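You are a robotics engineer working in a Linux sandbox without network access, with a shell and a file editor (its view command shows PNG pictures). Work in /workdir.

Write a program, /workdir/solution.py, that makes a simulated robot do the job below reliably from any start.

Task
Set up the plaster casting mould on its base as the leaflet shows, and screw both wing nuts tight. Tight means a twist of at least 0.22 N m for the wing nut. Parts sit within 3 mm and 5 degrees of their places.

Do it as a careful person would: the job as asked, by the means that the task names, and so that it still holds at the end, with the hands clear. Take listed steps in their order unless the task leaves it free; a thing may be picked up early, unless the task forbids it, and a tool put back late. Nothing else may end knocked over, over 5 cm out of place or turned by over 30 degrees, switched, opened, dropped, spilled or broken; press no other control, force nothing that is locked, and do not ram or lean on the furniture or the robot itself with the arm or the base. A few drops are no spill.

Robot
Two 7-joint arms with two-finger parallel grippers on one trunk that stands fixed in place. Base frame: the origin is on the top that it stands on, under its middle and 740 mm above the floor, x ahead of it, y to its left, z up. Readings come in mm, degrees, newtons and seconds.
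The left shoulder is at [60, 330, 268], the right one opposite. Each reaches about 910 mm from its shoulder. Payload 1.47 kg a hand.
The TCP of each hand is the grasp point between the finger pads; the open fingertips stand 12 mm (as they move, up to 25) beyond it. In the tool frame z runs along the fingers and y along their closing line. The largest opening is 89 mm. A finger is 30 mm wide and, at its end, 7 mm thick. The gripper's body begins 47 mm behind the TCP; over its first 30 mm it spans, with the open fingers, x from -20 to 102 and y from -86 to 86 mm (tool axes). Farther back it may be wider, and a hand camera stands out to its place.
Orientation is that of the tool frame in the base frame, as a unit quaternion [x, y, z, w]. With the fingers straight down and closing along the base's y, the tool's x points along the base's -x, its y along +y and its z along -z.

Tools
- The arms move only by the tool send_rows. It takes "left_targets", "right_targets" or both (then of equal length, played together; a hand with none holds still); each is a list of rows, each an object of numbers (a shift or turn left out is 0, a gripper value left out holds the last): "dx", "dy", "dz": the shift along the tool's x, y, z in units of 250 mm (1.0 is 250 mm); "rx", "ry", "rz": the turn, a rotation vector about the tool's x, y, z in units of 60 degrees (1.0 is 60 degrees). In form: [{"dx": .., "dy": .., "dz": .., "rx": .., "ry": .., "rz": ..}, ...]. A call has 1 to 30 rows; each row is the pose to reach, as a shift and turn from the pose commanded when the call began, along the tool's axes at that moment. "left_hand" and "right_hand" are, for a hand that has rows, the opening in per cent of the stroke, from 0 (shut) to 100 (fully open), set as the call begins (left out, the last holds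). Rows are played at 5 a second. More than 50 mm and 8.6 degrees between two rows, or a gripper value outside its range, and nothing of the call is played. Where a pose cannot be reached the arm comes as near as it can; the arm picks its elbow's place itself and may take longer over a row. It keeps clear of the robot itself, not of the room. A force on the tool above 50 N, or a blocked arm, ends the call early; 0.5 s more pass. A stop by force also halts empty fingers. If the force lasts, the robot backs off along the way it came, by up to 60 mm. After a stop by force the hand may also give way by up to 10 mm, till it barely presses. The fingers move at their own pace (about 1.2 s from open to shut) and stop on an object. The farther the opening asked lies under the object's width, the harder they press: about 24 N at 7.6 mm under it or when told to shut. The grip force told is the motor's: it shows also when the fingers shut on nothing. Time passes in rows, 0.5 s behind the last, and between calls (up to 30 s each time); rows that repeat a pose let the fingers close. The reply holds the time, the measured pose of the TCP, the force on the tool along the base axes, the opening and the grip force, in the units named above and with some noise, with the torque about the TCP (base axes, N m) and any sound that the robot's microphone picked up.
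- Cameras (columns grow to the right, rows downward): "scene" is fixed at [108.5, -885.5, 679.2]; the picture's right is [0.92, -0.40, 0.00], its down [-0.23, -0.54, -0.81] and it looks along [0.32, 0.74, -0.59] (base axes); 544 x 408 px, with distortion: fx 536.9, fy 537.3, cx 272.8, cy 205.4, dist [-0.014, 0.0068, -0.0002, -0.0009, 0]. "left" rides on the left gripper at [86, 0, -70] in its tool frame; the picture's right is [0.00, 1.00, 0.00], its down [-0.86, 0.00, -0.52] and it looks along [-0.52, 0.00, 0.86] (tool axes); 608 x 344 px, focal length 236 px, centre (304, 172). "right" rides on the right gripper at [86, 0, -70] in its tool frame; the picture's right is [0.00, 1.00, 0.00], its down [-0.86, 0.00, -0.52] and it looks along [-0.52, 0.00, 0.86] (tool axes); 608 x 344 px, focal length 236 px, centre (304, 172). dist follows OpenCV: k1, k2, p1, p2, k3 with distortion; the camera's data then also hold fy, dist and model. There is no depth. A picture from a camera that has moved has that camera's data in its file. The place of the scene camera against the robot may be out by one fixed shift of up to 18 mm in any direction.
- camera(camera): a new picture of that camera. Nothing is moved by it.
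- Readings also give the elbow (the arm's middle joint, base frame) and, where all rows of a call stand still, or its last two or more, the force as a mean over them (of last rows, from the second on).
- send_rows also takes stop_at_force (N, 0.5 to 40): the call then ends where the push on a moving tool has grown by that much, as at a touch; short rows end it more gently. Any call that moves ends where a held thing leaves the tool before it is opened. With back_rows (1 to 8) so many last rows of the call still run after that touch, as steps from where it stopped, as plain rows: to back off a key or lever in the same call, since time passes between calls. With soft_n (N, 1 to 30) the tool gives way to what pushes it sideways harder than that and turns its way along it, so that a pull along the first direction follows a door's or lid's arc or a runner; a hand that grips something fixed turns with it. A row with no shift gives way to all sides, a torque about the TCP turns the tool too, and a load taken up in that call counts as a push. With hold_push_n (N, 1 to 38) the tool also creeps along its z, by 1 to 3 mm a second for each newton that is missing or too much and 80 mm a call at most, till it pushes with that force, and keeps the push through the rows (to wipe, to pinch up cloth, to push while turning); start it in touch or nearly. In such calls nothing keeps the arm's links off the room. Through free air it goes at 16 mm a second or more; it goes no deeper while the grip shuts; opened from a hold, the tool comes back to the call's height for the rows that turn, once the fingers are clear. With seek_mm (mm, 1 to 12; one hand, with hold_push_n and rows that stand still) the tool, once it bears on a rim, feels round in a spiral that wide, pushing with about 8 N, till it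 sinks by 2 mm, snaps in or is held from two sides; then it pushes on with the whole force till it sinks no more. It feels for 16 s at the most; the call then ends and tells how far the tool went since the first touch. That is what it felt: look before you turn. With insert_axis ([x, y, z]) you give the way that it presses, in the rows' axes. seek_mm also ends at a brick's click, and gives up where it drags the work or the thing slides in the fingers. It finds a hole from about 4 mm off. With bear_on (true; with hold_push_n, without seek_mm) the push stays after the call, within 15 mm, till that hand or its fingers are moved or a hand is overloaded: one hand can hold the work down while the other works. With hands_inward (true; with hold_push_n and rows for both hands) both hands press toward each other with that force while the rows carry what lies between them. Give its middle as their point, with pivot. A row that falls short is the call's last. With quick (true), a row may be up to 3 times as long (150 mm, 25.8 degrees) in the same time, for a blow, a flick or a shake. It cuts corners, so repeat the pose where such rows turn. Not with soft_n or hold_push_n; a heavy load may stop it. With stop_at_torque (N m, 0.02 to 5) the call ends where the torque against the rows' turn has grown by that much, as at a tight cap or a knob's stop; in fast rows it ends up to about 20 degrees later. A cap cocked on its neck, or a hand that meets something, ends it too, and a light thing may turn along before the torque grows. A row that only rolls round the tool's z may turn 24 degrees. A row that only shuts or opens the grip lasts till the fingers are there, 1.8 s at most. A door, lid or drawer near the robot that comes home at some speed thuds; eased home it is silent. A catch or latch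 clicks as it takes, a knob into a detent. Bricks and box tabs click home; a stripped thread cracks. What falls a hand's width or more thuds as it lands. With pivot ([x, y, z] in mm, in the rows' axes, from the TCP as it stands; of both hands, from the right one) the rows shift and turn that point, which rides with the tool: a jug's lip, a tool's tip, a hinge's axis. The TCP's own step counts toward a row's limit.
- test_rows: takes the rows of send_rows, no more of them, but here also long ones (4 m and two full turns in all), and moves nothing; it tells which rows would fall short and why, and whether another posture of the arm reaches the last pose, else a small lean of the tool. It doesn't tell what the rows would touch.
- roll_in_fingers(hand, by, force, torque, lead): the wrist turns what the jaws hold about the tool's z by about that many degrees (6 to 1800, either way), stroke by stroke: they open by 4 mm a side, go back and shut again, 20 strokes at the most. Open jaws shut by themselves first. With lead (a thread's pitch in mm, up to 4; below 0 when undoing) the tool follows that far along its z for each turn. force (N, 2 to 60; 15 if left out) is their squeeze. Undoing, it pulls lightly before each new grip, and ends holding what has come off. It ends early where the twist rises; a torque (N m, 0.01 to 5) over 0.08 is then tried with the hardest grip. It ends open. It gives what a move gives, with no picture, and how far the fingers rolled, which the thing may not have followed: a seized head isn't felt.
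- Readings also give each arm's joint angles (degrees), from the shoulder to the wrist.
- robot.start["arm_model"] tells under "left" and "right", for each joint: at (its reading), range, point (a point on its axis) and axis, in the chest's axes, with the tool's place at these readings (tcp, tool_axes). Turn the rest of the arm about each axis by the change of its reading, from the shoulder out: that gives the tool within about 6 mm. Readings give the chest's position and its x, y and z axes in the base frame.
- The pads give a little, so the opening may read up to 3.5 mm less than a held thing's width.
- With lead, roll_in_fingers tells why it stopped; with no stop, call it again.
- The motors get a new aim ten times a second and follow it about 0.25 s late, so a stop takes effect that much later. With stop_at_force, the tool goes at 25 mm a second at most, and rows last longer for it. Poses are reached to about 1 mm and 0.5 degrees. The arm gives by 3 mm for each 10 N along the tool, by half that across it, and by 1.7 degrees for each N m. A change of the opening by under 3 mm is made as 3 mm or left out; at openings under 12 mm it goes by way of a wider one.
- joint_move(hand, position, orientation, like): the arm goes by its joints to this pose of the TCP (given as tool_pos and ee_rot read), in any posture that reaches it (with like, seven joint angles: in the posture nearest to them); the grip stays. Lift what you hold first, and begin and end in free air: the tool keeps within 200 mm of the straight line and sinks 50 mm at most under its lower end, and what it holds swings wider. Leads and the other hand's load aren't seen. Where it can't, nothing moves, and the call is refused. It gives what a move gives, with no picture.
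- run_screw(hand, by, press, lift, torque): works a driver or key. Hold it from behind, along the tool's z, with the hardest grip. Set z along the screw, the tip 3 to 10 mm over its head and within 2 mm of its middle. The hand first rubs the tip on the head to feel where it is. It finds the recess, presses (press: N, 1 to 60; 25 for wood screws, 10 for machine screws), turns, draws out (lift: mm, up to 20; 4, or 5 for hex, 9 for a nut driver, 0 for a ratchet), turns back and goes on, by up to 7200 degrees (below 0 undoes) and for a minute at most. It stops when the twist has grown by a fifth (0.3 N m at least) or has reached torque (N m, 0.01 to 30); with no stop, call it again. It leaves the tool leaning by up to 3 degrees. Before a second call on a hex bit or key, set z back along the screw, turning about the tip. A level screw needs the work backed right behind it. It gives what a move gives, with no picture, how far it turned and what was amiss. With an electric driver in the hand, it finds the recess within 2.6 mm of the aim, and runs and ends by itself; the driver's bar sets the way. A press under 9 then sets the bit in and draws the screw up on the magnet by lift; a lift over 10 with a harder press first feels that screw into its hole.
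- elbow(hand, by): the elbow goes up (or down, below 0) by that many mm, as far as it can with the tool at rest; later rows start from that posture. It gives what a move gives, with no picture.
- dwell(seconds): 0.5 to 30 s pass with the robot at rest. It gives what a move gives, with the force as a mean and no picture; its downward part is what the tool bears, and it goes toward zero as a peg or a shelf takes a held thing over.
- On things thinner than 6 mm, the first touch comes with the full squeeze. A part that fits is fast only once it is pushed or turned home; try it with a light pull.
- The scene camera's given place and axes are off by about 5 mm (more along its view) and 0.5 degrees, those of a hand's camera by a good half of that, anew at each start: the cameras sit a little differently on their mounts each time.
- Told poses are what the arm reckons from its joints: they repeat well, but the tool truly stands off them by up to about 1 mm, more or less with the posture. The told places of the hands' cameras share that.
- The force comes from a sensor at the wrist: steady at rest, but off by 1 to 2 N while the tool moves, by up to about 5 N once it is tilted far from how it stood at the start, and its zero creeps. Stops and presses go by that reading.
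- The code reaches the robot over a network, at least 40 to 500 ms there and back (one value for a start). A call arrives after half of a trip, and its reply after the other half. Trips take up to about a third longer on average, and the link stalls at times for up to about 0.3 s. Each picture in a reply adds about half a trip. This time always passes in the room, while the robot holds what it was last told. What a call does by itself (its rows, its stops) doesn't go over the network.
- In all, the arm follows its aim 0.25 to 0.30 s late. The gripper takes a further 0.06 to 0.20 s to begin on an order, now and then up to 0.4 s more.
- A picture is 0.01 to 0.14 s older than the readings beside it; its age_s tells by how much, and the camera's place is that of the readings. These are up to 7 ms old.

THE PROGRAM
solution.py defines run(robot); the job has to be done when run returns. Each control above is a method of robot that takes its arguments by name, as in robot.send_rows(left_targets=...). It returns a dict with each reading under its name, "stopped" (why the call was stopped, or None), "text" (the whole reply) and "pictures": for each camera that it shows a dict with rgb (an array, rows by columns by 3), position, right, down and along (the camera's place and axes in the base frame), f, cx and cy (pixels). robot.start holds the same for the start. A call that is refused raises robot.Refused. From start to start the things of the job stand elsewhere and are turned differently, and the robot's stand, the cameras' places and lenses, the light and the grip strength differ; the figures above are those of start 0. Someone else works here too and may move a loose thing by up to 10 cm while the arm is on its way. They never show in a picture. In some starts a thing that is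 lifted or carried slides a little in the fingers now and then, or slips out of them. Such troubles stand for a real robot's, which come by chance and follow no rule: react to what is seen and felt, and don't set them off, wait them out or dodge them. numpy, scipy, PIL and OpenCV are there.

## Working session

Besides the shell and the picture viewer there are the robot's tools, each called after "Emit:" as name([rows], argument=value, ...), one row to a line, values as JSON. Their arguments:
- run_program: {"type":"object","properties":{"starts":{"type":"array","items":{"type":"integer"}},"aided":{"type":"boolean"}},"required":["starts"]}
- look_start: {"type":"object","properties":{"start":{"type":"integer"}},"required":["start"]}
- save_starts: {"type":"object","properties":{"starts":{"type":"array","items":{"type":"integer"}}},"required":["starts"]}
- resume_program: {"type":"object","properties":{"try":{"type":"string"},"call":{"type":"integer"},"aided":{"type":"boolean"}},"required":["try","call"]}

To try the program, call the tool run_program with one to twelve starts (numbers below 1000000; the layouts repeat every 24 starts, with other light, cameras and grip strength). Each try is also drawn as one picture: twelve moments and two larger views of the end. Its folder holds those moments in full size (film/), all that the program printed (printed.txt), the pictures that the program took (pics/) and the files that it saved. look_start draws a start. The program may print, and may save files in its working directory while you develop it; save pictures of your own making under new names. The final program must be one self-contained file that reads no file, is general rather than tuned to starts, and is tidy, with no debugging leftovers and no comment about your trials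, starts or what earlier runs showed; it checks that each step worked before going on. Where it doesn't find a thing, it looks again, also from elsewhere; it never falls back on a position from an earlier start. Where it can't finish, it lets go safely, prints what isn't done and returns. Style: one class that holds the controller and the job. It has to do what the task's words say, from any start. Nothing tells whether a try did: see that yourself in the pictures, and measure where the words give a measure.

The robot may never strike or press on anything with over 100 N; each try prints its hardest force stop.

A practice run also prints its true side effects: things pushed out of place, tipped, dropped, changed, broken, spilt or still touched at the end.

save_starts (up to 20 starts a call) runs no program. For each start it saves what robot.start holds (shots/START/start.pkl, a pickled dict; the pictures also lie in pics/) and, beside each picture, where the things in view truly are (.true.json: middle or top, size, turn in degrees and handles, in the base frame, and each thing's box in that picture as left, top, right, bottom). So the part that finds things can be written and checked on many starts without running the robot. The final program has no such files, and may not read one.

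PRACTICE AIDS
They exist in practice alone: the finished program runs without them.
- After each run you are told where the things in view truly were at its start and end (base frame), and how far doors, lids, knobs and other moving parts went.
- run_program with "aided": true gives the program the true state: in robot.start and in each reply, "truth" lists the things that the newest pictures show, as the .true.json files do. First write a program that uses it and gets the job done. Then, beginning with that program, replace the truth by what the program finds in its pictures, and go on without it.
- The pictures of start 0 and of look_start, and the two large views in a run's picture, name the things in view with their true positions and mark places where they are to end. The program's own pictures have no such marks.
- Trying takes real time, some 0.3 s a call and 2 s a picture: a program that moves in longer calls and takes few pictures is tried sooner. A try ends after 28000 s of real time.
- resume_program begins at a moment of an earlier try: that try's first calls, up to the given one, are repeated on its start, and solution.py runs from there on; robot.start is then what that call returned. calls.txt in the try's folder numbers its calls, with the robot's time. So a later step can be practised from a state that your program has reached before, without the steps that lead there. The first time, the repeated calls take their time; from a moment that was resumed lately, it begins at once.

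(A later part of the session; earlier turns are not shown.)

```bash
cd /workdir && sed -n 1,300p src/job.py
```

```text
# ---------------------------------------------------------------- how each kind of part is gripped and where it goes

def grips_across(width, tips, offsets, tilts=(0, 20, -20), frame=np.eye(4), flips=(0, 180)):
    """Grips from above that close along the frame's y, with the fingertips at that height in it."""
    return [Record(pose=frame @ shift(x, 0, tips + 16 * abs(np.sin(np.radians(tilt)))) @ turn(Y, tilt) @ turn(Z, flip)
                   @ DOWN @ shift(z=-fingertip(width)), width=width, cost=abs(x) / 15 + abs(tilt) / 6 + 2 * (x * (flip - 90) < -2000))
            for x in offsets for tilt in tilts for flip in flips]


def make_kind(name, shape, colour, count=1, **more):
    """entry: how far above its seat it can first touch; slack: how far above it may be let go; peck: its search step."""
    usual = dict(rests=[np.eye(4)], top_colour=colour, turns=(0, 180), slack=2.5, peck=1.5, sure=0.6)
    return Record(name=name, shape=shape, colour=colour, count=count, **{**usual, **more})


NUT_LYING, NUT_LEANING = shift(z=8) @ turn(X, 90), shift(z=4) @ turn(X, 30)
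NUT_TIPS = grips_across(36, 2, [-15], [0], inverse(NUT_LYING) @ turn(Z, 90))
BOARD = dict(rests=[shift(z=RACK_FLOOR)], top_colour="varnish", sure=0.42)
SILICONE = dict(grips=grips_across(47, 8, [0, 25, -25]), entry=7.0, slack=4.5, peck=2.0)

FOOT = make_kind("base", BASE, "wood")
PINK = make_kind("pink mould", MOULD, "pink", **SILICONE)
BLUE = make_kind("blue mould", MOULD, "blue", **SILICONE)
LONG = make_kind("long board", LONG_BOARD, "brown", 3, grips=grips_across(9, 29, [0, 25, -25, 45, -45]),
                 entry=24.0, peck=0.9, **BOARD)
END = make_kind("end board", END_BOARD, "brown", 2, grips=grips_across(9, 24, [29, -29]), entry=44.0, **BOARD)
BLOCK = make_kind("clamp", CLAMP, "yellow", 2, grips=grips_across(24, 34, [6]), entry=70.0, turns=(0,), peck=1.0)
WING_NUT = make_kind("wing nut", NUT, "steel", 2, grips=grips_across(16, 2, [0], [0]), entry=10.0, peck=1.0,
                     turns=range(0, 360, 30), rests=[NUT_LYING, np.eye(4)], slack=4.0)
KINDS = (PINK, BLUE, LONG, END, BLOCK, WING_NUT)

THREAD_TOP, PITCH, TIGHT = 78.0, 1.0, 0.36
PECKS = sorted(grid(*[range(-2, 3)] * 2), key=lambda step: length(step * (1.1, 1)))[:13]
WORK_AREA = ((0, -680), (620, 400))
TRAVEL_HEIGHT = 210.0
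PARKING = {"left": shift(300, 400, 330) @ turn(Z, 180) @ DOWN, "right": shift(260, -560, 330) @ turn(Z, 130) @ DOWN}
SURVEY = {"left": ((440, 140, 180), (200, 170, 90), (280, -80, 220)),
          "right": ((240, -200, 150), (440, -250, 180), (330, -440, 110))}


def raised(pose, height=TRAVEL_HEIGHT):
    return shift(z=height - pose[2, 3]) @ pose


def around(pose, reach):
    return pose[:2, 3] - reach, pose[:2, 3] + reach


def apart(shape, one, other):
    """How far the shape's corners move between the two poses."""
    return length(carry(one, shape.corners) - carry(other, shape.corners)).max()


def variants(kind, pose):
    return [pose @ turn(Z, degrees) for degrees in kind.turns]


class MouldSetter:
    """A setback in any step raises RuntimeError; the step is then begun anew from what the cameras show."""

    def __init__(self, robot):
        self.robot = robot
        self.reading = robot.start
        self.arms = {hand: make_arm(robot.start, hand) for hand in HANDS}
        self.aim = {hand: self.tool(hand) for hand in HANDS}
        self.camera = {hand: inverse(self.tool(hand)) @ told_pose(robot.start["pictures"][hand]) for hand in HANDS}
        self.misfit = {hand: np.eye(4) for hand in HANDS}
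        self.bench = {}
        self.parked = set()
        self.base = Record(kind=FOOT, pose=None, seat=None)
        self.parts = [Record(kind=kind, pose=None, seat=None) for kind in KINDS for _ in range(kind.count)]
        self.fixtures = []
        self.overview = []
        self.load = None
        self.setbacks = Counter()

    # ------------------------------------------------------------ moving

    def tool(self, hand):
        pose = shift(*self.reading[hand + "_tool_pos"])
        pose[:3, :3] = Rotation.from_quat(self.reading[hand + "_ee_rot"]).as_matrix()
        return pose

    def gap(self, hand):
        return self.reading[hand + "_finger_gap"]

    def play(self, hand, steps, gap=None, **options):
        """Plays nudges from the present aim as rows; tells whether the hand got to the last."""
        steps = np.array(steps, float)
        rows = [dict(zip(("dx", "dy", "dz", "rx", "ry", "rz"), (step / np.repeat([250, 60], 3)).tolist())) for step in steps]
        if gap is not None:
            options[hand + "_hand"] = float(np.clip(100 * gap / FULL_GAP, 0, 100))
        start = self.aim[hand]
        self.reading = self.robot.send_rows(**{hand + "_targets": rows}, **options)
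        self.parked.discard(hand)
        way = steps[-1:]
        if self.reading["stopped"]:
            way = np.linspace(np.vstack([0 * steps[0], steps[:-1]]), steps, 100).reshape(-1, 6)
        got = (inverse(start) @ self.tool(hand))
        twists = Rotation.from_rotvec(way[:, 3:], degrees=True).inv() * Rotation.from_matrix(got[:3, :3])
        misses = np.hypot(length(way[:, :3] - got[:3, 3]), 2 * np.degrees(twists.magnitude()))
        followed = misses.min() < 4 and "hold_push_n" not in options
        self.aim[hand] = start @ nudge(way[misses.argmin()]) if followed else self.tool(hand)
        return not self.reading["stopped"] and misses.min() < 4

    def move(self, hand, goal, pace=30.0, **options):
        """Goes straight to the goal, by pace mm a row."""
        way = step_of(inverse(self.aim[hand]) @ goal)
        count = int(np.clip(np.ceil(max(length(way[:3]) / pace, length(way[3:]) / 8)), 1, 30))
        return self.play(hand, np.linspace(way / count, way, count), **options)

    def feel(self, hand, goal, pace=30.0, force=6.0):
        """Goes to the goal or to the first touch; tells how far above the goal the hand ends."""
        self.move(hand, goal, pace, stop_at_force=force)
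        return self.tool(hand)[2, 3] - goal[2, 3]

    def approach(self, hand, goal):
        if self.feel(hand, goal) > 3 or length(self.tool(hand)[:3, 3] - goal[:3, 3]) > 4:
            raise RuntimeError("something is in the hand's way")

    def set_gap(self, hand, gap):
        if abs(self.gap(hand) - gap) > 1.5:
            self.play(hand, [np.zeros(6)], gap=gap)

    def rise(self, hand):
        if self.aim[hand][2, 3] < TRAVEL_HEIGHT - 10:
            self.move(hand, raised(self.aim[hand]))

    def swing(self, hand, goal, angles):
        """Goes by the joints to the goal, through the free air above all things."""
        self.rise(hand)
        try:
            self.reading = self.robot.joint_move(
                hand=hand, position=goal[:3, 3].tolist(), like=angles.tolist(),
                orientation=Rotation.from_matrix(goal[:3, :3]).as_quat().tolist())
        except self.robot.Refused:
            return False
        self.parked.discard(hand)
        self.aim[hand] = self.tool(hand) if self.reading["stopped"] else goal
        return not self.reading["stopped"]

    def park(self, hand):
        if hand not in self.parked and self.swing(hand, PARKING[hand], postures(self.arms[hand], PARKING[hand][None])[0][0]):
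            self.parked.add(hand)

    def travel(self, hand, goal, angles):
        self.park(HANDS[hand == "left"])
        return self.swing(hand, goal, angles)

    # ------------------------------------------------------------ looking

    def picture(self, hand):
        picture = self.robot.camera(camera=hand)["pictures"][hand]
        if hand not in self.bench:
            self.bench[hand] = bench_colour([picture, self.robot.start["pictures"][hand]])
        view = make_view(picture, self.bench[hand], self.camera[hand], self.misfit[hand], self.gap(hand))
        view.hand = hand
        return view

    def look_at(self, hand, point, yaw, distance, lean=20.0):
        """A picture of the point, taken with the hand turned as nearly to the yaw as the arm allows."""
        sight = carry(self.camera[hand] @ turn(X, 8), distance * Z)
        changes = np.array([0, 20, -20, 40, -40, 70, -70, 110, -110, 180])
        tools = np.array([shift(*point) @ turn(Z, yaw + change) @ DOWN @ turn(Y, lean) @ shift(*-sight) for change in changes])
        angles, strain = postures(self.arms[hand], tools)
        for best in np.argsort(strain + abs(changes) / 10)[:4]:
            free = clearance(hand_shape(FULL_GAP), tools[best], self.fixtures, 60) > 50
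            if np.isfinite(strain[best]) and free and self.travel(hand, tools[best], angles[best]):
                return [self.picture(hand)]
        return []

    def survey(self, turned=0):
        views = []
        for hand in HANDS:
            self.set_gap(hand, FULL_GAP)
            views += [view for x, y, yaw in SURVEY[hand] for view in self.look_at(hand, (x, y, 0), yaw + turned, 400)]
        return views

    def obstacles(self, without=None):
        """The shapes and poses of all that is known to stand on the bench."""
        things = [thing for thing in [self.base, *self.parts] if thing.pose is not None]
        found = [(thing.kind.shape, thing.pose) for thing in things if thing is not without]
        return found + [(STUDS, thing.pose) for thing in things if thing is self.base] + self.fixtures

    def find(self, part, views, area):
        """The pose in the area that the views bear out best for the part, where nothing else stands; or None."""
        kind, others = part.kind, self.obstacles(part)
        solid = [] if part is self.base else others
        guesses = [pose for rest in kind.rests for pose in propose(views, kind, rest, area, 2 + 3 * kind.count)]
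        guesses = [pose for pose in guesses if clearance(kind.shape, pose, solid, 0, "core") > -1.5]
        guesses = sorted(guesses, key=lambda pose: -judge(views, kind, [pose], others)[0])[:3]
        poses = [locate_resting(views, kind, pose, others) for pose in [part.pose, *guesses] if pose is not None]
        scores = [judge(views, kind, [pose], others)[0] for pose in poses]
        if part.pose is not None:
            scores[0] += 0.04
        self.note("find", part, poses, scores)
        return poses[np.argmax(scores)] if max(scores, default=0) > kind.sure else None

    def follow(self, part, views):
        """Finds the part again in the newest view; tells whether it still is about where it was."""
        kind, before, others = part.kind, part.pose, self.obstacles(part)
        found = self.find(part, views[-1:], around(before, 150))
        if found is None:
            return False
        found = min([found @ turn(Z, yaw) for yaw in kind.turns if yaw % 180 == 0], key=partial(apart, kind.shape, before))
        kept = refine(views, kind, before, level_frame(kind, before), RESTING, others)[0]
        better = judge(views[-1:], kind, [found], others)[0] - judge(views[-1:], kind, [kept], others)[0]
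        part.pose = found if better > 0.04 else kept
        self.note("follow", part, better)
        for other in self.parts:
            if other.seat is not None:
                other.pose = self.base.pose @ other.seat
        return apart(kind.shape, part.pose, before) < 12

    def search(self, part):
        """Looks for a lost part: from two sides where it was last, then over the whole bench."""
        last, part.pose = part.pose, None
        if last is not None:
            hand = HANDS[int(last[1, 3] < 0)]
            self.set_gap(hand, FULL_GAP)
            views = [view for yaw in (130, 230) for view in self.look_at(hand, (*last[:2, 3], 0), yaw, 330)]
            part.pose = self.find(part, views, around(last, 200))
        for turned in (0, 50):
            if part.pose is None:
                part.pose = self.find(part, self.survey(turned), WORK_AREA)
        if part.pose is None:
            raise RuntimeError(f"the {part.kind.name} is not to be seen")

    def take_stock(self):
        """Finds all things, and learns from the base how each hand's camera truly sits."""
        self.overview = self.survey()
        self.fixtures = [(LEAFLET, pose) for pose in find_leaflets(self.overview)]
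        self.base.pose = self.find(self.base, self.overview, WORK_AREA)
        if self.base.pose is None:
            self.search(self.base)
        for hand in HANDS[::-1]:
            views = [view for view in self.overview if view.hand == hand]
            for yaw in (90, 180, 270):
                views += self.look_at(hand, carry(self.base.pose, 10 * Z), heading(self.base.pose) + yaw, 250, 10)
            self.misfit[hand], self.base.pose = calibrate(views, FOOT, raised(self.base.pose, 0), [(STUDS, self.base.pose)])
        for part in self.parts:
            part.pose = self.find(part, self.overview, WORK_AREA)
        self.fixtures += [(RACK, raised(part.pose, 0)) for part in self.parts
                          if part.kind in (LONG, END) and part.pose is not None]

    # ------------------------------------------------------------ planning

    def ease(self, hand, tools, gaps, without, sweep=0):
        """For each tool pose: the posture above it, the best of its gaps, and a cost that is infinite if it is out."""
        tools = np.array(tools)
        stages = [tools @ turn(Z, degrees) for degrees in range(sweep, -1, -45)]
        angles, costs = postures(self.arms[hand], *stages, np.array([raised(tool) for tool in tools]))
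        others, best_gaps = self.obstacles(without), [choice[-1] for choice in gaps]
        for number in np.flatnonzero(np.isfinite(costs)):
            tightness = []
            for rank, gap in enumerate(gaps[number]):
                room = clearance(hand_shape(gap), tools[number], others, 12)
                above = carry(tools[number], hand_shape(gap).corners)[:, 2].min() > -0.5
                tightness.append(rank + 24 / (room + 2) if room > 0.5 and above else np.inf)
                if room >= 8:
                    break
            best_gaps[number] = gaps[number][np.argmin(tightness)]
            costs[number] += min(tightness)
        return angles, best_gaps, costs

    def ways(self, part, sources, goals, grips, sweep=0):
        """All ways to carry the part from one of the source poses to one of the goal poses, the easiest first."""
        found = []
        for hand in HANDS:
            _, _, put_costs = self.ease(hand, [shift(z=part.kind.slack) @ goal @ grip.pose for grip in grips for goal in goals],
                                        [[grip.width + 4] for grip in grips for _ in goals], part, sweep)
            for grip, costs in zip(grips, put_costs.reshape(len(grips), -1)):
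                if np.isfinite(costs).any():
                    found += [Record(part=part, hand=hand, grip=grip, source=source, goals=costs, sweep=sweep)
                              for source in range(len(sources))]
        for hand in HANDS:
            mine = [way for way in found if way.hand == hand]
            takes = self.ease(hand, [sources[way.source] @ way.grip.pose for way in mine],
                              [[way.grip.width + more for more in (22, 13, 7)] for way in mine], part) if mine else ()
            for way, way.angles, way.gap, cost in zip(mine, *takes):
                way.cost = cost + way.grip.cost + way.goals.min() + 3 * self.setbacks[hand, id(way.grip)] + (hand in self.parked)
        return sorted((way for way in found if np.isfinite(way.cost)), key=lambda way: way.cost)

    def free_spots(self, part, count=8):
        """Places on the bare bench, clear of all things and within reach of both hands if possible."""
        corner, size = np.array([100, -450]), np.array([200, 380])
        bare = np.uint8(plan_map(self.overview, "bench", 0, corner, size) > 0.45)
        room = cv2.distanceTransform(np.pad(cv2.medianBlur(bare, 5), 1), cv2.DIST_L2, 5)[1:-1, 1:-1] * MAP_CELL
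        places = grid(*map(np.arange, room.shape))[:, ::-1] * MAP_CELL + corner
        merit = np.minimum(room.ravel() - part.kind.shape.radius, 40) - length(places - (330, 0)) / 12
        merit[room.ravel() < part.kind.shape.radius + 8] = -np.inf
        ring, spots = make_shape([post(0, part.kind.shape.radius, (0, 30))], 8.0), []
        while len(spots) < count and np.isfinite(merit.max()):
            spot = shift(*places[merit.argmax()])
            merit[length(places - spot[:2, 3]) < 45] = -np.inf
            if clearance(ring, spot, self.obstacles(part)) > 8:
                spots.append(spot)
        return spots
```

```bash
cd /workdir && sed -n 300,600p src/job.py
```

```text
        return spots

    # ------------------------------------------------------------ taking and putting

    def take(self, way):
        hand, part, grip = way.hand, way.part, way.grip
        self.setbacks[hand, id(grip)] += 1
        self.set_gap(hand, way.gap)
        if not self.travel(hand, raised(part.pose @ grip.pose), way.angles):
            raise RuntimeError(f"the {hand} hand can't get over the {part.kind.name}")
        views = []
        for look in range(2):
            if look:
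                top = carry(part.pose, part.kind.shape.corners)[:, 2].max()
                self.approach(hand, raised(part.pose @ grip.pose, top + 45))
            views.append(self.picture(hand))
            before = part.pose
            if not self.follow(part, views):
                self.rise(hand)
                if part.pose is before:
                    self.search(part)
                raise RuntimeError(f"the {part.kind.name} is no longer where it was")
        self.approach(hand, raised(part.pose @ grip.pose, self.aim[hand][2, 3]))
        if self.feel(hand, part.pose @ grip.pose, 3.0, 5.0) > 2.0:
            raise RuntimeError(f"the fingers don't get down beside the {part.kind.name}")
        self.set_gap(hand, 0)
        if not -4 < self.gap(hand) - grip.width < 2.5:
            self.set_gap(hand, way.gap)
            raise RuntimeError(f"the grip on the {part.kind.name} failed")
        slid = (inverse(self.tool(hand)) @ part.pose @ grip.pose)[:3, 3] * (1, 0, 1)
        self.load = Record(hand=hand, part=part, width=grip.width, source=self.aim[hand], source_gap=way.gap,
                           held=shift(*slid) @ inverse(grip.pose))
        self.rise(hand)
        self.check_load()

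    def check_load(self):
        load = self.load
        if self.gap(load.hand) < load.width - 5:
            self.load = None
            load.part.pose = raised(self.tool(load.hand), 0)
            self.search(load.part)
            raise RuntimeError(f"the {load.part.kind.name} slipped out of the fingers")

    def look_at_load(self):
        """Takes a picture and finds in it how the load now sits between the fingers."""
        load, kind = self.load, self.load.part.kind
        self.check_load()
        view = self.picture(load.hand)
        pad = view.tool @ shift(z=fingertip(load.width) - 8)
        pose = view.tool @ load.held
        kept = refine([view], kind, pose, pivoted(pose, pad, (0.1, 1, 0.1, 0.05, 0.1, 0.3)), reaches=(4, 2, 1.5))[0]
        slides = grid(np.arange(-12, 13, 1.2), [0], np.arange(-6, 15, 1.5), [0], np.arange(-15, 16, 2.5), [0])
        fits = [refine([view], kind, start, pivoted(start, pad, (1, 1, 1, 0.05, 1, 0.3)), reaches=(3, 2, 1.5, 1.5))[0]
                for start in (kept, settle([view], kind, kept, pad, slides))]
        scores = [judge([view], kind, [fit])[0] for fit in fits]
        self.note("held", load, view, [(kept, judge([view], kind, [kept])[0]), *zip(fits, scores)])
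        pose = fits[int(scores[1] > scores[0] + 0.02)]
        load.held, load.part.pose = inverse(view.tool) @ pose, pose
        view.blockers.append((kind.shape, pose))
        return view

    def carry_to(self, goals, sweep=0):
        """Brings the load over the goal that is easiest to reach; tells which that is."""
        load = self.load
        tools = [shift(z=load.part.kind.slack) @ goal @ inverse(load.held) for goal in goals]
        angles, _, costs = self.ease(load.hand, tools, [[load.width + 4]] * len(goals), load.part, sweep)
        for best in np.argsort(costs)[:3]:
            arrived = np.isfinite(costs[best]) and self.travel(load.hand, raised(tools[best]), angles[best])
            self.check_load()
            if arrived:
                return best
        raise RuntimeError(f"the {load.part.kind.name} can't be brought to its place")

    def let_go(self, gap):
        self.set_gap(self.load.hand, gap)
        self.load = None

    def set_down(self, goals):
        """Puts the load on the bare bench, in one of the goal poses."""
        load = self.load
        goal = goals[self.carry_to(goals)]
        self.look_at_load()
        self.approach(load.hand, shift(z=15) @ goal @ inverse(load.held))
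        self.check_load()
        self.feel(load.hand, shift(z=-4) @ goal @ inverse(load.held), 1.5, 3.0)
        self.let_go(load.width + 16)
        load.part.pose = goal
        self.rise(load.hand)

    def put_back(self):
        """Gets rid of the load where it was taken from."""
        load = self.load
        self.travel(load.hand, raised(load.source), postures(self.arms[load.hand], load.source[None], raised(load.source)[None])[0][0])
        self.feel(load.hand, load.source, force=4.0)
        load.part.pose = self.tool(load.hand) @ load.held
        self.let_go(load.source_gap)
        self.rise(load.hand)

    def insert(self, seat, sweep=0):
        """Lowers the load into its seat on the base, feeling around where it doesn't go in at once."""
        load, kind = self.load, self.load.part.kind
        seat = variants(kind, seat)[self.carry_to(variants(kind, self.base.pose @ seat), sweep)]
        outward = shift(y=0.6 * np.sign(seat[1, 3]) * (kind is LONG))

        def above(height, offset=(0, 0)):
            return self.base.pose @ outward @ seat @ shift(*offset, height) @ inverse(load.held)

        views = [self.look_at_load()]
        if not self.follow(self.base, views):
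            raise RuntimeError("the base is no longer where it was")
        self.approach(load.hand, above(max(kind.entry + 12, 32)))
        for peck in PECKS:
            views[1:] = [self.look_at_load()]
            if not self.follow(self.base, views):
                raise RuntimeError("the base is no longer where it was")
            self.approach(load.hand, above(kind.entry + 3, kind.peck * peck))
            short = self.feel(load.hand, above(-1.5, kind.peck * peck), 2.0, 5.0) - 1.5
            self.note("peck", load, peck, short)
            self.check_load()
            if short < kind.slack:
                return seat
            self.move(load.hand, shift(z=kind.entry + 8 - short) @ self.aim[load.hand])
        raise RuntimeError(f"the {kind.name} doesn't go into its place")

    def confirm(self, part, hand, seat):
        """Looks whether the part that was just let go sits in its seat."""
        kind = part.kind
        self.move(hand, shift(z=60) @ self.aim[hand])
        view = self.picture(hand)
        part.pose = self.base.pose @ seat
        self.follow(self.base, [view])
        wanted = self.base.pose @ seat
        pose = self.fit(part, [view], wanted)
        part.pose, quality = refine([view], kind, pose, level_freedom(pose, 3, 0.5), self.obstacles(part))
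        self.note("confirm", part, wanted, quality)
        if quality < 0.4 or apart(kind.shape, part.pose, wanted) > 4:
            raise RuntimeError(f"the {kind.name} doesn't sit in its place")
        part.seat, part.pose = seat, wanted

    def relay(self, part, goals, sweep):
        """Lays the part where a grip is to be had that brings it to its goals; a lying nut is stood up there."""
        lying = part.kind is WING_NUT and part.pose[2, 2] < 0.7
        spots = [spot @ turn(Z, yaw) for spot in self.free_spots(part) for yaw in range(0, 360, 45)]
        onward = np.full(len(spots), np.inf)
        for way in self.ways(part, spots, goals, part.kind.grips, sweep) if spots else ():
            onward[way.source] = min(onward[way.source], way.cost)
        spots = [spots[number] for number in np.argsort(onward)[:24] if onward[number] < onward.min() + 6]
        if lying and part.pose[2, 1] < 0:
            part.pose = part.pose @ turn(Z, 180)
        for rest, grips in ((NUT_LEANING, NUT_TIPS[:1]), (NUT_LYING, NUT_TIPS)) if lying else ((np.eye(4), part.kind.grips),):
            lays = [spot @ rest for spot in spots]
            for way in self.ways(part, [part.pose], lays, grips)[:1] if lays else ():
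                self.take(way)
                self.set_down(lays)
                if rest is NUT_LEANING:
                    part.pose = part.pose @ inverse(rest) @ shift(y=6)
                return
        raise RuntimeError(f"no grip on the {part.kind.name} is within reach")

    def fetch(self, kind, seat, sweep=0):
        """Takes up a loose part of that kind, with a grip that can bring it to the seat."""
        loose = [part for part in self.parts if part.kind is kind and part.seat is None]
        if all(part.pose is None for part in loose):
            self.search(loose[0])
        loose = [part for part in loose if part.pose is not None]
        for _ in range(4):
            goals = variants(kind, self.base.pose @ seat)
            ways = [way for part in loose if part.pose[2, 2] > 0.7 for way in self.ways(part, [part.pose], goals, kind.grips, sweep)]
            if ways:
                return self.take(min(ways, key=lambda way: way.cost))
            loose = loose[:1]
            self.relay(loose[0], goals, sweep)
        raise RuntimeError(f"no grip brings the {kind.name} to its place")

    def place(self, kind, seat):
        self.fetch(kind, seat)
        load = self.load
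        seat = self.insert(seat)
        free = clearance(hand_shape(load.width + 12), self.tool(load.hand), self.obstacles(load.part)) > 1
        self.let_go(load.width + (12 if free else 4))
        self.confirm(load.part, load.hand, seat)

    # ------------------------------------------------------------ the wing nuts

    def twist(self, hand):
        """The torque with which the hand turns the nut home."""
        return self.reading[hand + "_wrist_torque"][2]

    def roll(self, hand, degrees, pace=22.5, sink=0.0, **options):
        count = int(np.ceil(abs(degrees) / pace))
        return self.play(hand, np.linspace(0, [0, 0, sink, 0, 0, degrees], count + 1)[1:], **options)

    def screw(self, kind, seat):
        self.fetch(kind, seat, 180)
        load, hand = self.load, self.load.hand
        seat = self.insert(seat, 180)
        start = self.aim[hand]
        self.roll(hand, 180, 12, hold_push_n=4.0)
        self.note("started", hand)
        self.check_load()
        turned = 180
        start = raised(start, self.tool(hand)[2, 3] + 1.0)
        self.let_go(46)
        for stroke in range(20):
            self.move_round(hand, start)
            self.set_gap(hand, 0)
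            self.note("grip", hand)
            seated = not self.roll(hand, 180, sink=PITCH / 2, stop_at_torque=0.1)
            self.note("stroke", hand)
            if seated:
                break
            start = shift(z=-PITCH / 2) @ start
            self.set_gap(hand, 46)
        for _ in range(30):
            self.play(hand, [[0, 0, 0, 0, 0, 4]] * 4)
            self.note("fine", hand)
            if self.twist(hand) > TIGHT:
                break
        self.set_gap(hand, 46)
        self.rise(hand)
        load.part.seat = raised(seat, CLAMP_TOP)
        load.part.pose = self.base.pose @ load.part.seat

    def move_round(self, hand, start):
        way = step_of(inverse(self.aim[hand]) @ start)
        way[3:] = 0, 0, -((-way[5]) % 360)
        self.play(hand, np.linspace(0, way, 10)[1:])

    # ------------------------------------------------------------ the job

    def steps(self):
        """The leaflet's steps: what goes where on the base."""
        near = -np.sign(self.base.pose[0, 1])
        ends = [turn(Z, yaw) for yaw in (0, 180)]
        return [(self.place, BLUE, shift(0, -29 * near, BASE_TOP)), (self.place, PINK, shift(0, 29 * near, BASE_TOP)),
                *[(self.place, LONG, shift(0, y, GROOVE_FLOOR)) for y in (0, GROOVE_Y, -GROOVE_Y)],
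                *[(self.place, END, end @ shift(-NOTCH_X, 0, BASE_TOP) @ turn(Z, 90)) for end in ends],
                *[(self.place, BLOCK, end @ shift(-STUD_X, 0, BASE_TOP)) for end in ends],
                *[(self.screw, WING_NUT, end @ shift(-STUD_X, 0, THREAD_TOP)) for end in ends]]

    def persist(self, action, *arguments):
        self.setbacks.clear()
        for attempt in range(8):
            try:
                return action(*arguments)
            except (RuntimeError, self.robot.Refused) as setback:
                print("Setback:", setback)
                if self.load:
                    self.put_back()
                for hand in HANDS:
                    self.rise(hand)
        raise RuntimeError("given up")

    def do_job(self):
        self.take_stock()
        for action, kind, seat in self.steps():
            self.persist(action, kind, seat)
        for hand in HANDS:
            self.park(hand)

    def note(self, *what):
        pass


def run(robot):
    MouldSetter(robot).do_job()
```

```bash
cd /workdir && cat lg.py && cat rp.py && cat t9.py && cat mk.py && ls runs && ls data
```

```text
import pickle,time,json,glob,sys,os
exec(open('src/vis.py').read()+open('src/arm.py').read()+open('src/job.py').read())
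np.set_printoptions(precision=2,suppress=True,linewidth=200)
def load(run):
    out=[]; f=open(os.path.join(run if '/' in run else 'runs/'+run,'log.pkl'),'rb')
    while True:
        try: name,kw,rep=pickle.load(f)
        except EOFError: return out
        if isinstance(rep,dict) and rep.get('pictures'):
            for p in rep['pictures'].values(): p['rgb']=cv2.imdecode(p['rgb'],1)
        out.append((name,kw,rep))
class Fake:
    class Refused(Exception): pass
    def __init__(s,log): s.log=log; s.i=1; s.start=log[0][2]; s.n=0; s.truth=s.start.get('truth')
    def __getattr__(s,name):
        def call(**kw):
            n,k,rep=s.log[s.i]; s.i+=1; s.n+=1
            assert n==name,(n,name,s.i)
            if isinstance(rep,str): raise s.Refused(rep)
            if name=='camera': s.truth=rep.get('truth')
            return rep
        return call
def views_of(log,misfit=None):
    job=MouldSetter(Fake(log)); out=[]; last=log[0][2]
    for i,(n,kw,rep) in enumerate(log):
        if n=='camera':
            h=kw['camera']
            if h not in job.bench: job.bench[h]=bench_colour([rep['pictures'][h],log[0][2]['pictures'][h]])
            v=make_view(rep['pictures'][h],job.bench[h],job.camera[h],(misfit or job.misfit)[h],last[h+'_finger_gap']); v.hand=h; v.truth=rep.get('truth'); v.i=i; v.n=sum(not isinstance(r[2],str) for r in log[1:i+1]); out.append(v)
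        elif isinstance(rep,dict) and 'left_finger_gap' in rep: last=rep
    return job,out
def draw(view,items=(),scale=3,crop=True,pad=20,gamma=1.2,size=None,blockers=()):
    im=np.clip(255*(view.rgb[...,::-1]/255)**(1/gamma),0,255).astype(np.uint8)
    P=[]
    for shape,pose in items:
        p,a,o,*_=edges_in_view(view,shape,pose,blockers)
        P.append((project(view,carry(pose,p)),o))
    lo=np.array([0,0]);hi=np.array(im.shape[1::-1])
    if crop and P:
        allp=np.vstack([p for p,o in P])
        if len(allp): lo=np.maximum(allp.min(0)-pad,0).astype(int); hi=np.minimum(allp.max(0)+pad,hi).astype(int)
    if size: scale=min(size[0]/(hi-lo)[0],size[1]/(hi-lo)[1])
    im=cv2.resize(im[lo[1]:hi[1],lo[0]:hi[0]],None,fx=scale,fy=scale,interpolation=cv2.INTER_CUBIC)
    for p,o in P:
        for q,k in zip(p,o):
            c=((q-lo+0.5)*scale-0.5); cv2.circle(im,(int(round(c[0])),int(round(c[1]))),1 if scale>2 else 0,(255,255,0) if k else (255,0,255),-1)
    if size:
        out=np.zeros((size[1],size[0],3),np.uint8); h,w=min(im.shape[0],size[1]),min(im.shape[1],size[0]); out[:h,:w]=im[:h,:w]; im=out
    return im
def tile(ims,cols,out='v/a.png',labels=None):
    ims=[i.copy() for i in ims]
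    if labels:
        for i,l in zip(ims,labels): cv2.putText(i,str(l),(3,12),0,0.42,(0,255,255),1)
    while len(ims)%cols: ims.append(ims[0]*0)
    cv2.imwrite(out,np.vstack([np.hstack(ims[i:i+cols]) for i in range(0,len(ims),cols)]))
def ps(T): return np.r_[T[:3,3],heading(T)]

TNAME={'mould base':'base','pink bead mould':'pink','blue dentil mould':'blue','long board':'long','end board':'end','clamp block':'clamp','wing nut':'nut','mould leaflet':'leaflet'}
def true_pose(t):
    n=TNAME.get(t['name']); c=t['centre']; z=t['foot_top_z'][0]
    T=shift(c[0],c[1],z)@turn(Z,t['yaw'])
    if n=='clamp': T=T@shift(-16)
    if n=='nut' and t['tilt']>80: T=T@shift(0,10,8)@turn(X,90)
    return n,T
def all_truth(V):
    d={}
    for v in V:
        for t in v.truth or []: d[(t['name'],tuple(t['centre']))]=t
    return [true_pose(t) for t in d.values() if t['name'] in TNAME]

def calib(job,V,verbose=False):
    kind=FOOT
    p=propose(V[:6],kind,np.eye(4),((0,-680),(620,400)),1)[0]
    p,f=refine(V[:6],FOOT,p,level_frame(FOOT,p),RESTING,(),(5,3,2,1.5,1.5))
    B={}
    for h in HANDS:
        job.misfit[h],B[h]=calibrate([v for v in V[:12] if v.hand==h],FOOT,raised(p,0),[(STUDS,p)])
        for v in V:
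            if v.hand==h: v.pose=v.told@job.misfit[h]
    return B

def fat(d): return Record(**dict(d,maps={},tones=[np.float32(t) for t in d['tones']],rgb=np.float32(d['rgb']),light=np.float32(d['rgb'])**GAMMA,clear=np.float32(d['clear'])))
KN={k.name:k for k in KINDS}
def dataset(which,pat='*'):
    for f in sorted(glob.glob('data/%s.pkl'%pat)):
        for row in pickle.load(open(f,'rb'))[which]:
            yield tuple(fat(x) if isinstance(x,dict) and 'rgb' in x else KN[x] if i==1 else x for i,x in enumerate(row))
"""replay a run offline with the current code's old build: rp.replay(run, hook)"""
import pickle,sys,time,glob,os
from lg import load,Fake,draw,tile,ps,true_pose,all_truth,np,cv2
def replay(run,hook,upto=10**9,src=None):
    ns={}; exec(open(src or 'runs/%s/solution.py'%run).read(),ns)
    class Stop(Exception): pass
    class J(ns['MouldSetter']):
        def note(s,what,*a):
            if s.robot.n>upto: raise Stop
            hook(s,what,a,ns)
        def picture(s,h):
            s.lastview=super().picture(h); return s.lastview
    j=J(Fake(load(run)))
    try: j.do_job()
    except Stop: pass
    return j
from lg import *
exec(open('src/dev.py').read()); exec(open('src/main.py').read())
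log=load('015_start46'); job,V=views_of(log); T=all_truth(V); calib(job,V)
KN={'pink':PINK,'blue':BLUE,'long':LONG,'end':END,'clamp':BLOCK,'nut':WING_NUT}
for run in sorted(glob.glob('runs/01[45]_*'))[int(sys.argv[1]):int(sys.argv[2])]:
    log=load(run); job,V=views_of(log); T=all_truth(V); calib(job,V); job.overview=V[:6]
    job.fixtures=[(LEAFLET,p) for p in find_leaflets(V[:6])]; t0=time.time()
    job.base.pose=job.find(job.base,V[:6],WORK_AREA)
    for part in job.parts: part.pose=job.find(part,V[:6],WORK_AREA)
    job.fixtures += [(RACK, raised(part.pose, 0)) for part in job.parts if part.kind in (LONG, END)]
    print(run,'find %.1fs'%(time.time()-t0),[round(min(length(carry(p.pose,p.kind.shape.middle)-carry(t,p.kind.shape.middle)) for n,t in T if KN.get(n) is p.kind),1) for p in job.parts])
    for act,kind,seat in job.steps():
        t0=time.time(); goals=variants(kind,job.base.pose@seat); sweep=180*(kind is WING_NUT)
        loose=[p for p in job.parts if p.kind is kind and p.seat is None]
        ways=[w for p in loose if p.pose[2,2]>.7 for w in job.ways(p,[p.pose],goals,kind.grips,sweep)]
        if ways:
            w=min(ways,key=lambda w:w.cost); part=w.part
            print('  ',kind.name,w.hand,step_of(w.grip.pose@DOWN).round()[[0,4,5]],w.gap,'%.1f'%w.cost,len(ways),'%.1fs'%(time.time()-t0))
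        else:
            part=loose[0]
            job.take=lambda w: print('   relay',kind.name,w.hand,'%.1f'%w.cost,end=' ')
            job.set_down=lambda l: print(len(l),ps(l[0]),end=' ')
            try: job.relay(part,goals,sweep)
            except RuntimeError as e: print('   FAIL',e,end=' ')
            print('%.1fs'%(time.time()-t0))
        part.seat=seat; part.pose=job.base.pose@seat
"""collect held and hover pictures with truth from aided runs"""
from lg import *
import re
KN={k.name:k for k in KINDS}
def slim(v): return dict(vars(v),maps={},tones=[np.float16(t) for t in v.tones],rgb=np.float16(v.rgb),light=None,clear=np.uint8(v.clear))
for run in sys.argv[1:]:
    log=load(run); job,V=views_of(log); B=calib(job,V); W={v.n:v for v in V}
    held=[];hover=[]
    for l in open('runs/%s/log.txt'%run):
        m=re.match(r'TAKE (.*) (left|right) grip \[(.*)\] gap',l)
        if m:
            kind=KN[m.group(1)]; st=np.array(m.group(3).split(),float); k=0; h=0
            grip=min(kind.grips+NUT_TIPS,key=lambda g:abs(g.pose@DOWN-nudge(st)).sum())
        m=re.match(r'#(\d+) (held|   follow)',l)
        if not m or int(m.group(1)) not in W: continue
        v=W[int(m.group(1))]
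        T=[t for t in v.truth or [] if kind.name.split()[0] in t['name'] and length(np.array(t['centre'][:2])-v.tool[:2,3])<70]
        if not T: continue
        if m.group(2)=='held':
            k+=1
            t=min(T,key=lambda t:length(np.array(t['centre'])-carry(v.tool@inverse(grip.pose),kind.shape.middle)))
            if k<=3: held.append((run,kind.name,grip.pose,grip.width,slim(v),t))
        elif k==0 and h<2:
            h+=1
            t=min(T,key=lambda t:length(np.array(t['centre'])-carry(v.tool@inverse(grip.pose),kind.shape.middle)*(1,1,0)))
            hover.append((run,kind.name,h,slim(v),t,[x for x in v.truth if x is not t]))
    pickle.dump((held,hover),open('data/%s.pkl'%run,'wb'))
    print(run,len(held),len(hover))
002_start1
004_start1
005_start2
006_start2
007_start2
008_start12
009_start12
010_start12
011_start12
012_start12
013_start12
014_start0
014_start15
014_start17
014_start8
015_start25
015_start27
015_start29
015_start30
015_start34
015_start38
015_start42
015_start43
015_start44
015_start46
016_start12
017_start1
017_start12
017_start5
017_start8
018_start1
019_start12
020_start1
021_start5
022_start5
023_start5
017_start1.pkl
017_start12.pkl
017_start5.pkl
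017_start8.pkl
```

View /workdir/start0/pics/000_scene.png

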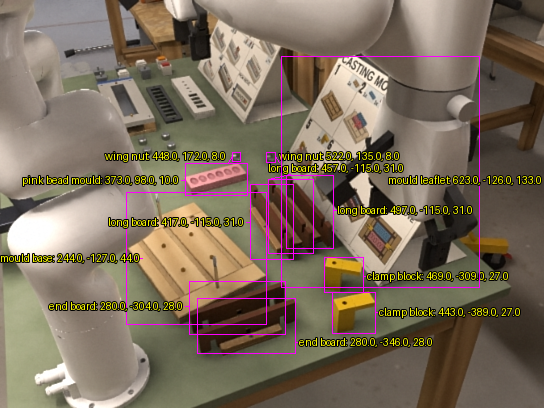

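```bash
cd /workdir; cut -c1-200 runs/017_start12/log.txt | head -150
```

```text
#14 find base [ 240.9 -120.1   -0.2   85.1] 0.80 [0.65 0.55]
#32 find pink mould [277.8  67.2   0.2 177.6] 0.82 [0.59 0.52]
#32 find blue mould [224.4 188.5   0.2 166.9] 0.93 [0.68 0.61]
#32 find long board [ 457.2 -114.9    5.8   89.9] 0.66 [0.63 0.62]
#32 find long board [ 497.2 -115.     5.8   90. ] 0.64 [0.62 0.46]
#32 find long board [ 417.3 -114.7    5.8   90. ] 0.62 [0.43 0.39]
#32 find end board [ 279.8 -303.9    5.8    0.1] 0.54 [0.48 0.38]
#32 find end board [ 279.9 -345.8    5.9    0. ] 0.52 [0.37 0.32]
#32 find clamp [ 467.3 -253.9    0.1  162.6] 0.86 [0.83 0.51]
#32 find clamp [ 387.7 -410.4    0.   124. ] 0.83 [0.46 0.39]
#32 find wing nut [480.3 107.2   8.1 159.2] 0.73 [0.67 0.54]
#32 find wing nut [411.   27.9   8.1 125.9] 0.67 [0.54 0.53]
TAKE blue mould right grip [-0.  0. 31.  0. -0.  0.] gap 69 cost 4.4
#37 find blue mould [224.4 188.6   0.2 166.8] 0.95 [0.91 0.59]
#37    follow [224.4 188.6   0.2 166.8] -0.00
#39 find blue mould [225.6 188.8   0.2 166.8] 0.99 [0.95 0.65]
#39    follow [225.3 188.7   0.1 166.9] 0.01
#45 held [-0.   0.3 -0.  -0. ] q0.49 | [-0.5  0.3  0.1 -0.4] q0.69 | [-0.7  0.1  0.5 -0.6] q0.79
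#45 find base [ 239.1 -113.5   -0.    85.1] 0.95 [0.91 0.91]
#45    follow [ 238.7 -118.3   -0.    85.1] -0.01
#47 held [ 0.  0.  0. -0.] q0.55 | [-0.  -0.2  0.6 -0.5] q0.61 | [-0.8 -0.3  1.  -0.5] q0.74
#47 find base [ 238.5 -119.1    0.1   85.1] 0.96 [0.9  0.57]
#47    follow [ 238.6 -118.3    0.2   85.1] -0.00
#49 peck [0 0] short 3.5 [-0.1, -0.6, -0.7]
#52 find base [ 238.6 -118.4    0.3   85.1] 0.95 [0.9  0.81]
#52    follow [ 238.6 -118.3    0.3   85.1] 0.01
#52 CONFIRM blue mould [ 0.7  0.5  0.5  0.   0.2 -0.2] q0.64 t 107.7
TAKE pink mould right grip [-0.  0. 31.  0. -0.  0.] gap 69 cost 10.3
#56 find pink mould [277.5  67.2   0.2 177.7] 0.97 [0.93 0.63]
#56    follow [277.4  67.2   0.2 177.6] 0.00
#58 find pink mould [278.5  67.2   0.4 177.5] 0.99 [0.95 0.63]
#58    follow [278.4  67.2   0.3 177.6] 0.00
#64 held [-0.   0.4 -0.  -0. ] q0.55 | [-0.6  0.4 -0.1 -0.1] q0.69 | [-0.3  0.   2.6 -2.4] q0.83
#64 find base [ 238.6 -119.2    0.3   85.2] 0.96 [0.92 0.91]
#64    follow [ 238.6 -119.3    0.3   85.2] -0.00
#66 held [ 0.  -0.1  0.   0. ] q0.82 | [-0.2 -0.2 -0.5  0.5] q0.85 | [-1.2  0.1  1.  -0.2] q0.78
#66 find base [ 238.8 -117.6    0.2   85.1] 1.00 [0.95 0.8 ]
#66    follow [ 238.6 -119.5    0.3   85.2] 0.01
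#68 peck [0 0] short 1.2 [-0.1, 0.9, -1.1]
#71 find base [ 238.9 -118.1    0.3   85.2] 0.99 [0.95 0.78]
#71    follow [ 238.9 -118.1    0.3   85.2] 0.04
#71 CONFIRM pink mould [-1.1  0.4  0.4  0.   0.2 -0. ] q0.85 t 143.6
TAKE long board right grip [-0.  0. 54.  0. -0.  0.] gap 31 cost 5.2
#75 find long board [ 497.5 -114.5    5.7   90.1] 0.77 [0.72 0.69]
#75    follow [ 497.5 -114.9    5.7   90.1] 0.01
#77 find long board [ 497.5 -114.9    5.8   90. ] 0.79 [0.75 0.74]
#77    follow [ 497.5 -114.9    5.8   90. ] 0.00
#83 held [-0.  -0.3 -0.  -0. ] q0.85 | [-0.2 -0.4  0.  -0.3] q0.85 | [-0.7 -0.4  3.7  0.3] q0.83
#83 find base [ 238.9 -118.6    0.4   85.2] 0.95 [0.91 0.8 ]
#83    follow [ 238.9 -118.4    0.4   85.1] 0.00
#85 held [-0. -0. -0. -0.] q0.84 | [-0.  -0.   0.1 -0.1] q0.84 | [-0.  -0.   0.1 -0.1] q0.84
#85 find base [ 238.7 -119.     0.6   85.2] 0.95 [0.9 0.9]
#85    follow [ 238.8 -118.8    0.5   85.2] -0.00
#87 peck [0 0] short -0.5 [-0.2, 1.0, 0.5]
#90 find base [ 238.8 -118.8    0.5   85.2] 0.96 [0.89 0.87]
#90    follow [ 238.8 -118.8    0.5   85.2] -0.00
#90 CONFIRM long board [-0.6  0.1 -0.   0.   0.1  0. ] q0.90 t 180.6
TAKE long board right grip [-0.  0. 54.  0. -0.  0.] gap 31 cost 6.0
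#94 find long board [ 457.3 -113.2    5.8   89.9] 0.77 [0.71 0.7 ]
#94    follow [ 457.3 -115.1    5.8   89.9] 0.01
#96 find long board [ 457.5 -115.     5.8   89.9] 0.81 [0.77 0.74]
#96    follow [ 457.5 -115.1    5.8   89.9] 0.00
#102 held [-0.  -0.4 -0.   0. ] q0.91 | [-0.3 -0.4  0.1 -0.3] q0.91 | [-0.9 -0.4  3.5  0.3] q0.88
#102 find base [ 238.9 -118.     0.4   85.2] 0.97 [0.92 0.75]
#102    follow [ 238.8 -118.6    0.5   85.2] 0.00
#104 held [-0.  0.  0. -0.] q0.89 | [-0.1  0.   0.1 -0. ] q0.89 | [-0.1  0.   0.1 -0. ] q0.89
#104 find base [ 238.7 -118.1    0.6   85.2] 0.99 [0.94 0.94]
#104    follow [ 238.8 -118.1    0.5   85.2] 0.00
#106 peck [0 0] short 2.9 [0.9, 0.3, -0.8]
#108 held [-0.  0. -0. -0.] q0.89 | [-0.   0.  -0.1 -0.2] q0.89 | [-0.   0.  -0.1 -0.2] q0.89
#108 find base [ 238.8 -118.1    0.4   85.2] 0.99 [0.95 0.94]
#108    follow [ 238.8 -118.1    0.4   85.2] 0.00
#110 peck [ 0 -1] short 23.6 [0.1, 0.0, 0.2]
#112 held [ 0. -0. -0. -0.] q0.90 | [ 0.  -0.  -0.1  0. ] q0.90 | [ 0.  -0.  -0.1  0. ] q0.90
#112 find base [ 238.9 -118.2    0.4   85.1] 0.99 [0.94 0.94]
#112    follow [ 238.9 -118.2    0.4   85.2] 0.00
#114 peck [0 1] short 2.8 [1.3, -0.2, -0.7]
#116 held [ 0. -0. -0. -0.] q0.89 | [ 0. -0. -0. -0.] q0.89 | [ 0. -0. -0. -0.] q0.89
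#116 find base [ 238.8 -118.1    0.3   85.2] 0.99 [0.95 0.94]
#116    follow [ 238.8 -118.1    0.3   85.2] 0.00
#118 peck [-1  0] short -0.4 [0.4, 0.5, 1.4]
#121 find base [ 238.9 -117.9    0.5   85.2] 0.99 [0.94 0.86]
#121    follow [ 238.9 -117.9    0.5   85.2] 0.00
#121 CONFIRM long board [-0.9  0.3 -0.  -0.   0.  -0.1] q0.80 t 232.9
TAKE long board right grip [-0.  0. 54.  0. -0.  0.] gap 31 cost 4.3
#125 find long board [ 417.5 -113.1    5.8   90. ] 0.79 [0.74 0.67]
#125    follow [ 417.5 -114.8    5.8   90. ] 0.00
#127 find long board [ 417.5 -114.8    5.9   90. ] 0.86 [0.81 0.74]
#127    follow [ 417.5 -114.8    5.9   90. ] -0.00
#133 held [ 0.  -0.4 -0.  -0. ] q0.82 | [ 0.  -0.4 -0.  -0.2] q0.83 | [-0.2 -0.4  2.3 -1.7] q0.83
#133 find base [ 238.4 -118.5    0.6   85. ] 0.82 [0.36 0.14]
#133    follow [ 238.4 -118.4    0.6   85.1] 0.01
#135 held [-0. -0. -0. -0.] q0.84 | [ 0.  -0.  -0.1  0. ] q0.84 | [ 0.  -0.  -0.1  0. ] q0.84
#135 find base [ 238.5 -118.9    0.6   85.2] 0.88 [0.23 0.2 ]
#135    follow [ 238.5 -118.9    0.6   85.2] 0.04
#137 peck [0 0] short 3.5 [-0.4, 0.3, 0.2]
#139 held [ 0.  0. -0. -0.] q0.84 | [ 0.   0.  -0.1  0.1] q0.84 | [ 0.   0.  -0.1  0.1] q0.84
#139 find base [ 238.8 -119.     0.5   85.2] 0.88 [0.27 0.21]
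#139    follow [ 238.8 -119.     0.5   85.2] 0.08
#141 peck [ 0 -1] short -0.4 [-0.6, 0.3, 1.9]
#144 find base [ 238.7 -118.9    0.5   85.2] 0.90 [0.19 0.16]
#144    follow [ 238.7 -118.9    0.5   85.2] 0.00
#144 CONFIRM long board [-0.7  0.2 -0.6  0.1 -0.   0. ] q0.86 t 274.3
TAKE end board right grip [ 29.  -0.  49.   0.  -0. 180.] gap 31 cost 8.6
#148 find end board [ 274.2 -303.9    5.8    0.1] 0.88 [0.84 0.79]
#148    follow [ 274.2 -303.9    5.8    0.1] 0.29
#150 find end board [ 279.8 -303.7    5.8   -0.2] 0.95 [0.91 0.81]
#150    follow [ 279.8 -303.7    5.8   -0.2] 0.09
#156 held [-0.  -0.3 -0.  -0. ] q0.78 | [-0.4 -0.3  0.1  0.1] q0.81 | [-1.3 -0.4  0.  -0.2] q0.82
#156 find base [ 238.9 -118.2    0.2   85.1] 0.92 [0.86 0.52]
#156    follow [ 239.  -118.1    0.2   85.1] 0.01
#158 held [-0.  -0.1 -0.   0. ] q0.65 | [ 0.2 -0.1 -0.   0.4] q0.66 | [-15.    0.2  -1.3  10. ] q0.66
#158 find base [ 238.7 -117.9    0.1   85.2] 0.90 [0.71 0.16]
#158    follow [ 238.7 -117.9    0.    85.2] -0.00
#160 peck [0 0] short 18.8 [-0.3, -0.3, 0.6]
#162 held [ 0. -0.  0.  0.] q0.65 | [ 0.1  0.  -0.   0.2] q0.64 | [-4.   0.1  1.8  7.6] q0.60
#162 find base [ 238.7 -118.3    0.1   85.1] 0.93 [0.88 0.12]
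#162    follow [ 238.8 -118.    -0.    85.1] 0.02
#164 peck [ 0 -1] short 0.4 [0.3, 0.0, -0.1]
#167 find base [ 238.6 -118.3    0.1   85.2] 0.94 [0.9  0.08]
#167    follow [ 238.6 -117.9   -0.1   85.2] 0.03
#167 CONFIRM end board [ 0.2 -1.6 -0.2 -0.1 -0.1 -0. ] q0.86 t 315.7
TAKE end board right grip [ 29.  -0.  49.   0.  -0. 180.] gap 31 cost 7.7
#171 find end board [ 273.6 -345.7    5.9   -0. ] 0.88 [0.79 0.67]
#171    follow [ 273.6 -345.7    5.9   -0. ] 0.31
#173 find end board [ 278.4 -345.7    5.9   -0.1] 0.85 [0.8  0.74]
#173    follow [ 273.8 -345.7    5.9   -0.1] 0.00
#179 held [ 0.  -0.2 -0.   0. ] q0.39 | [ 0.2 -0.3 -0.1  0.1] q0.40 | [-1.3 -0.3 -5.9 -7.5] q0.61
#179 find base [ 240.1 -118.7   -0.1   85.2] 0.90 [0.87 0.12]
#179    follow [ 240.1 -118.7   -0.1   85.2] 0.12
#181 held [ 0.  -0.1  0.   0. ] q0.43 | [ 0.1 -0.1  0.1 -0. ] q0.43 | [-14.9  -0.1  -2.7  10. ] q0.65
#181 find base [ 238.2 -118.5    0.    85.2] 0.92 [0.84 0.37]
#181    follow [ 238.2 -118.5    0.    85.2] 0.15
#183 peck [0 0] short 31.5 [0.2, -0.2, 0.6]
#185 held [-0.  -0.1  0.   0. ] q0.51 | [-0.1 -0.1  0.1  0. ] q0.51 | [ 3.6 -0.1  5.  15. ] q0.54
#185 find base [ 238.3 -118.6    0.2   85.2] 0.91 [0.31 0.23]
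#185    follow [ 238.4 -118.6    0.1   85.2] -0.00
#187 peck [ 0 -1] short 34.0 [0.2, -1.7, 0.4]
#189 held [-0.  0. -0.  0.] q0.56 | [-0.1  0.1 -0.   0.1] q0.55 | [ 4.3  0.1 -6.  -7.6] q0.54
#189 find base [ 238.4 -118.5    0.1   85.2] 0.94 [0.59 0.29]
#189    follow [ 238.4 -118.6    0.    85.2] 0.00
#191 peck [0 1] short 31.4 [0.3, -0.1, 0.7]
#193 held [-0.   0.1 -0.  -0. ] q0.53 | [ 0.   0.1 -0.  -0. ] q0.53 | [ 3.5  0.3 -6.  -5. ] q0.53
#193 find base [ 238.9 -117.9    0.    85.2] 0.95 [0.7  0.16]
#193    follow [ 238.7 -118.5    0.1   85.2] 0.02
#195 peck [-1  0] short 34.3 [0.4, -0.6, 0.6]
#197 held [-0.  0. -0.  0.] q0.53 | [-0.   0.1 -0.  -0. ] q0.53 | [ 3.7  0.1 -4.5 -4.9] q0.53
#197 find base [ 238.5 -118.5    0.1   85.2] 0.93 [0.54 0.3 ]
#197    follow [ 238.5 -118.6    0.1   85.2] 0.00
#199 peck [1 0] short 31.2 [0.2, -0.4, 0.9]
```

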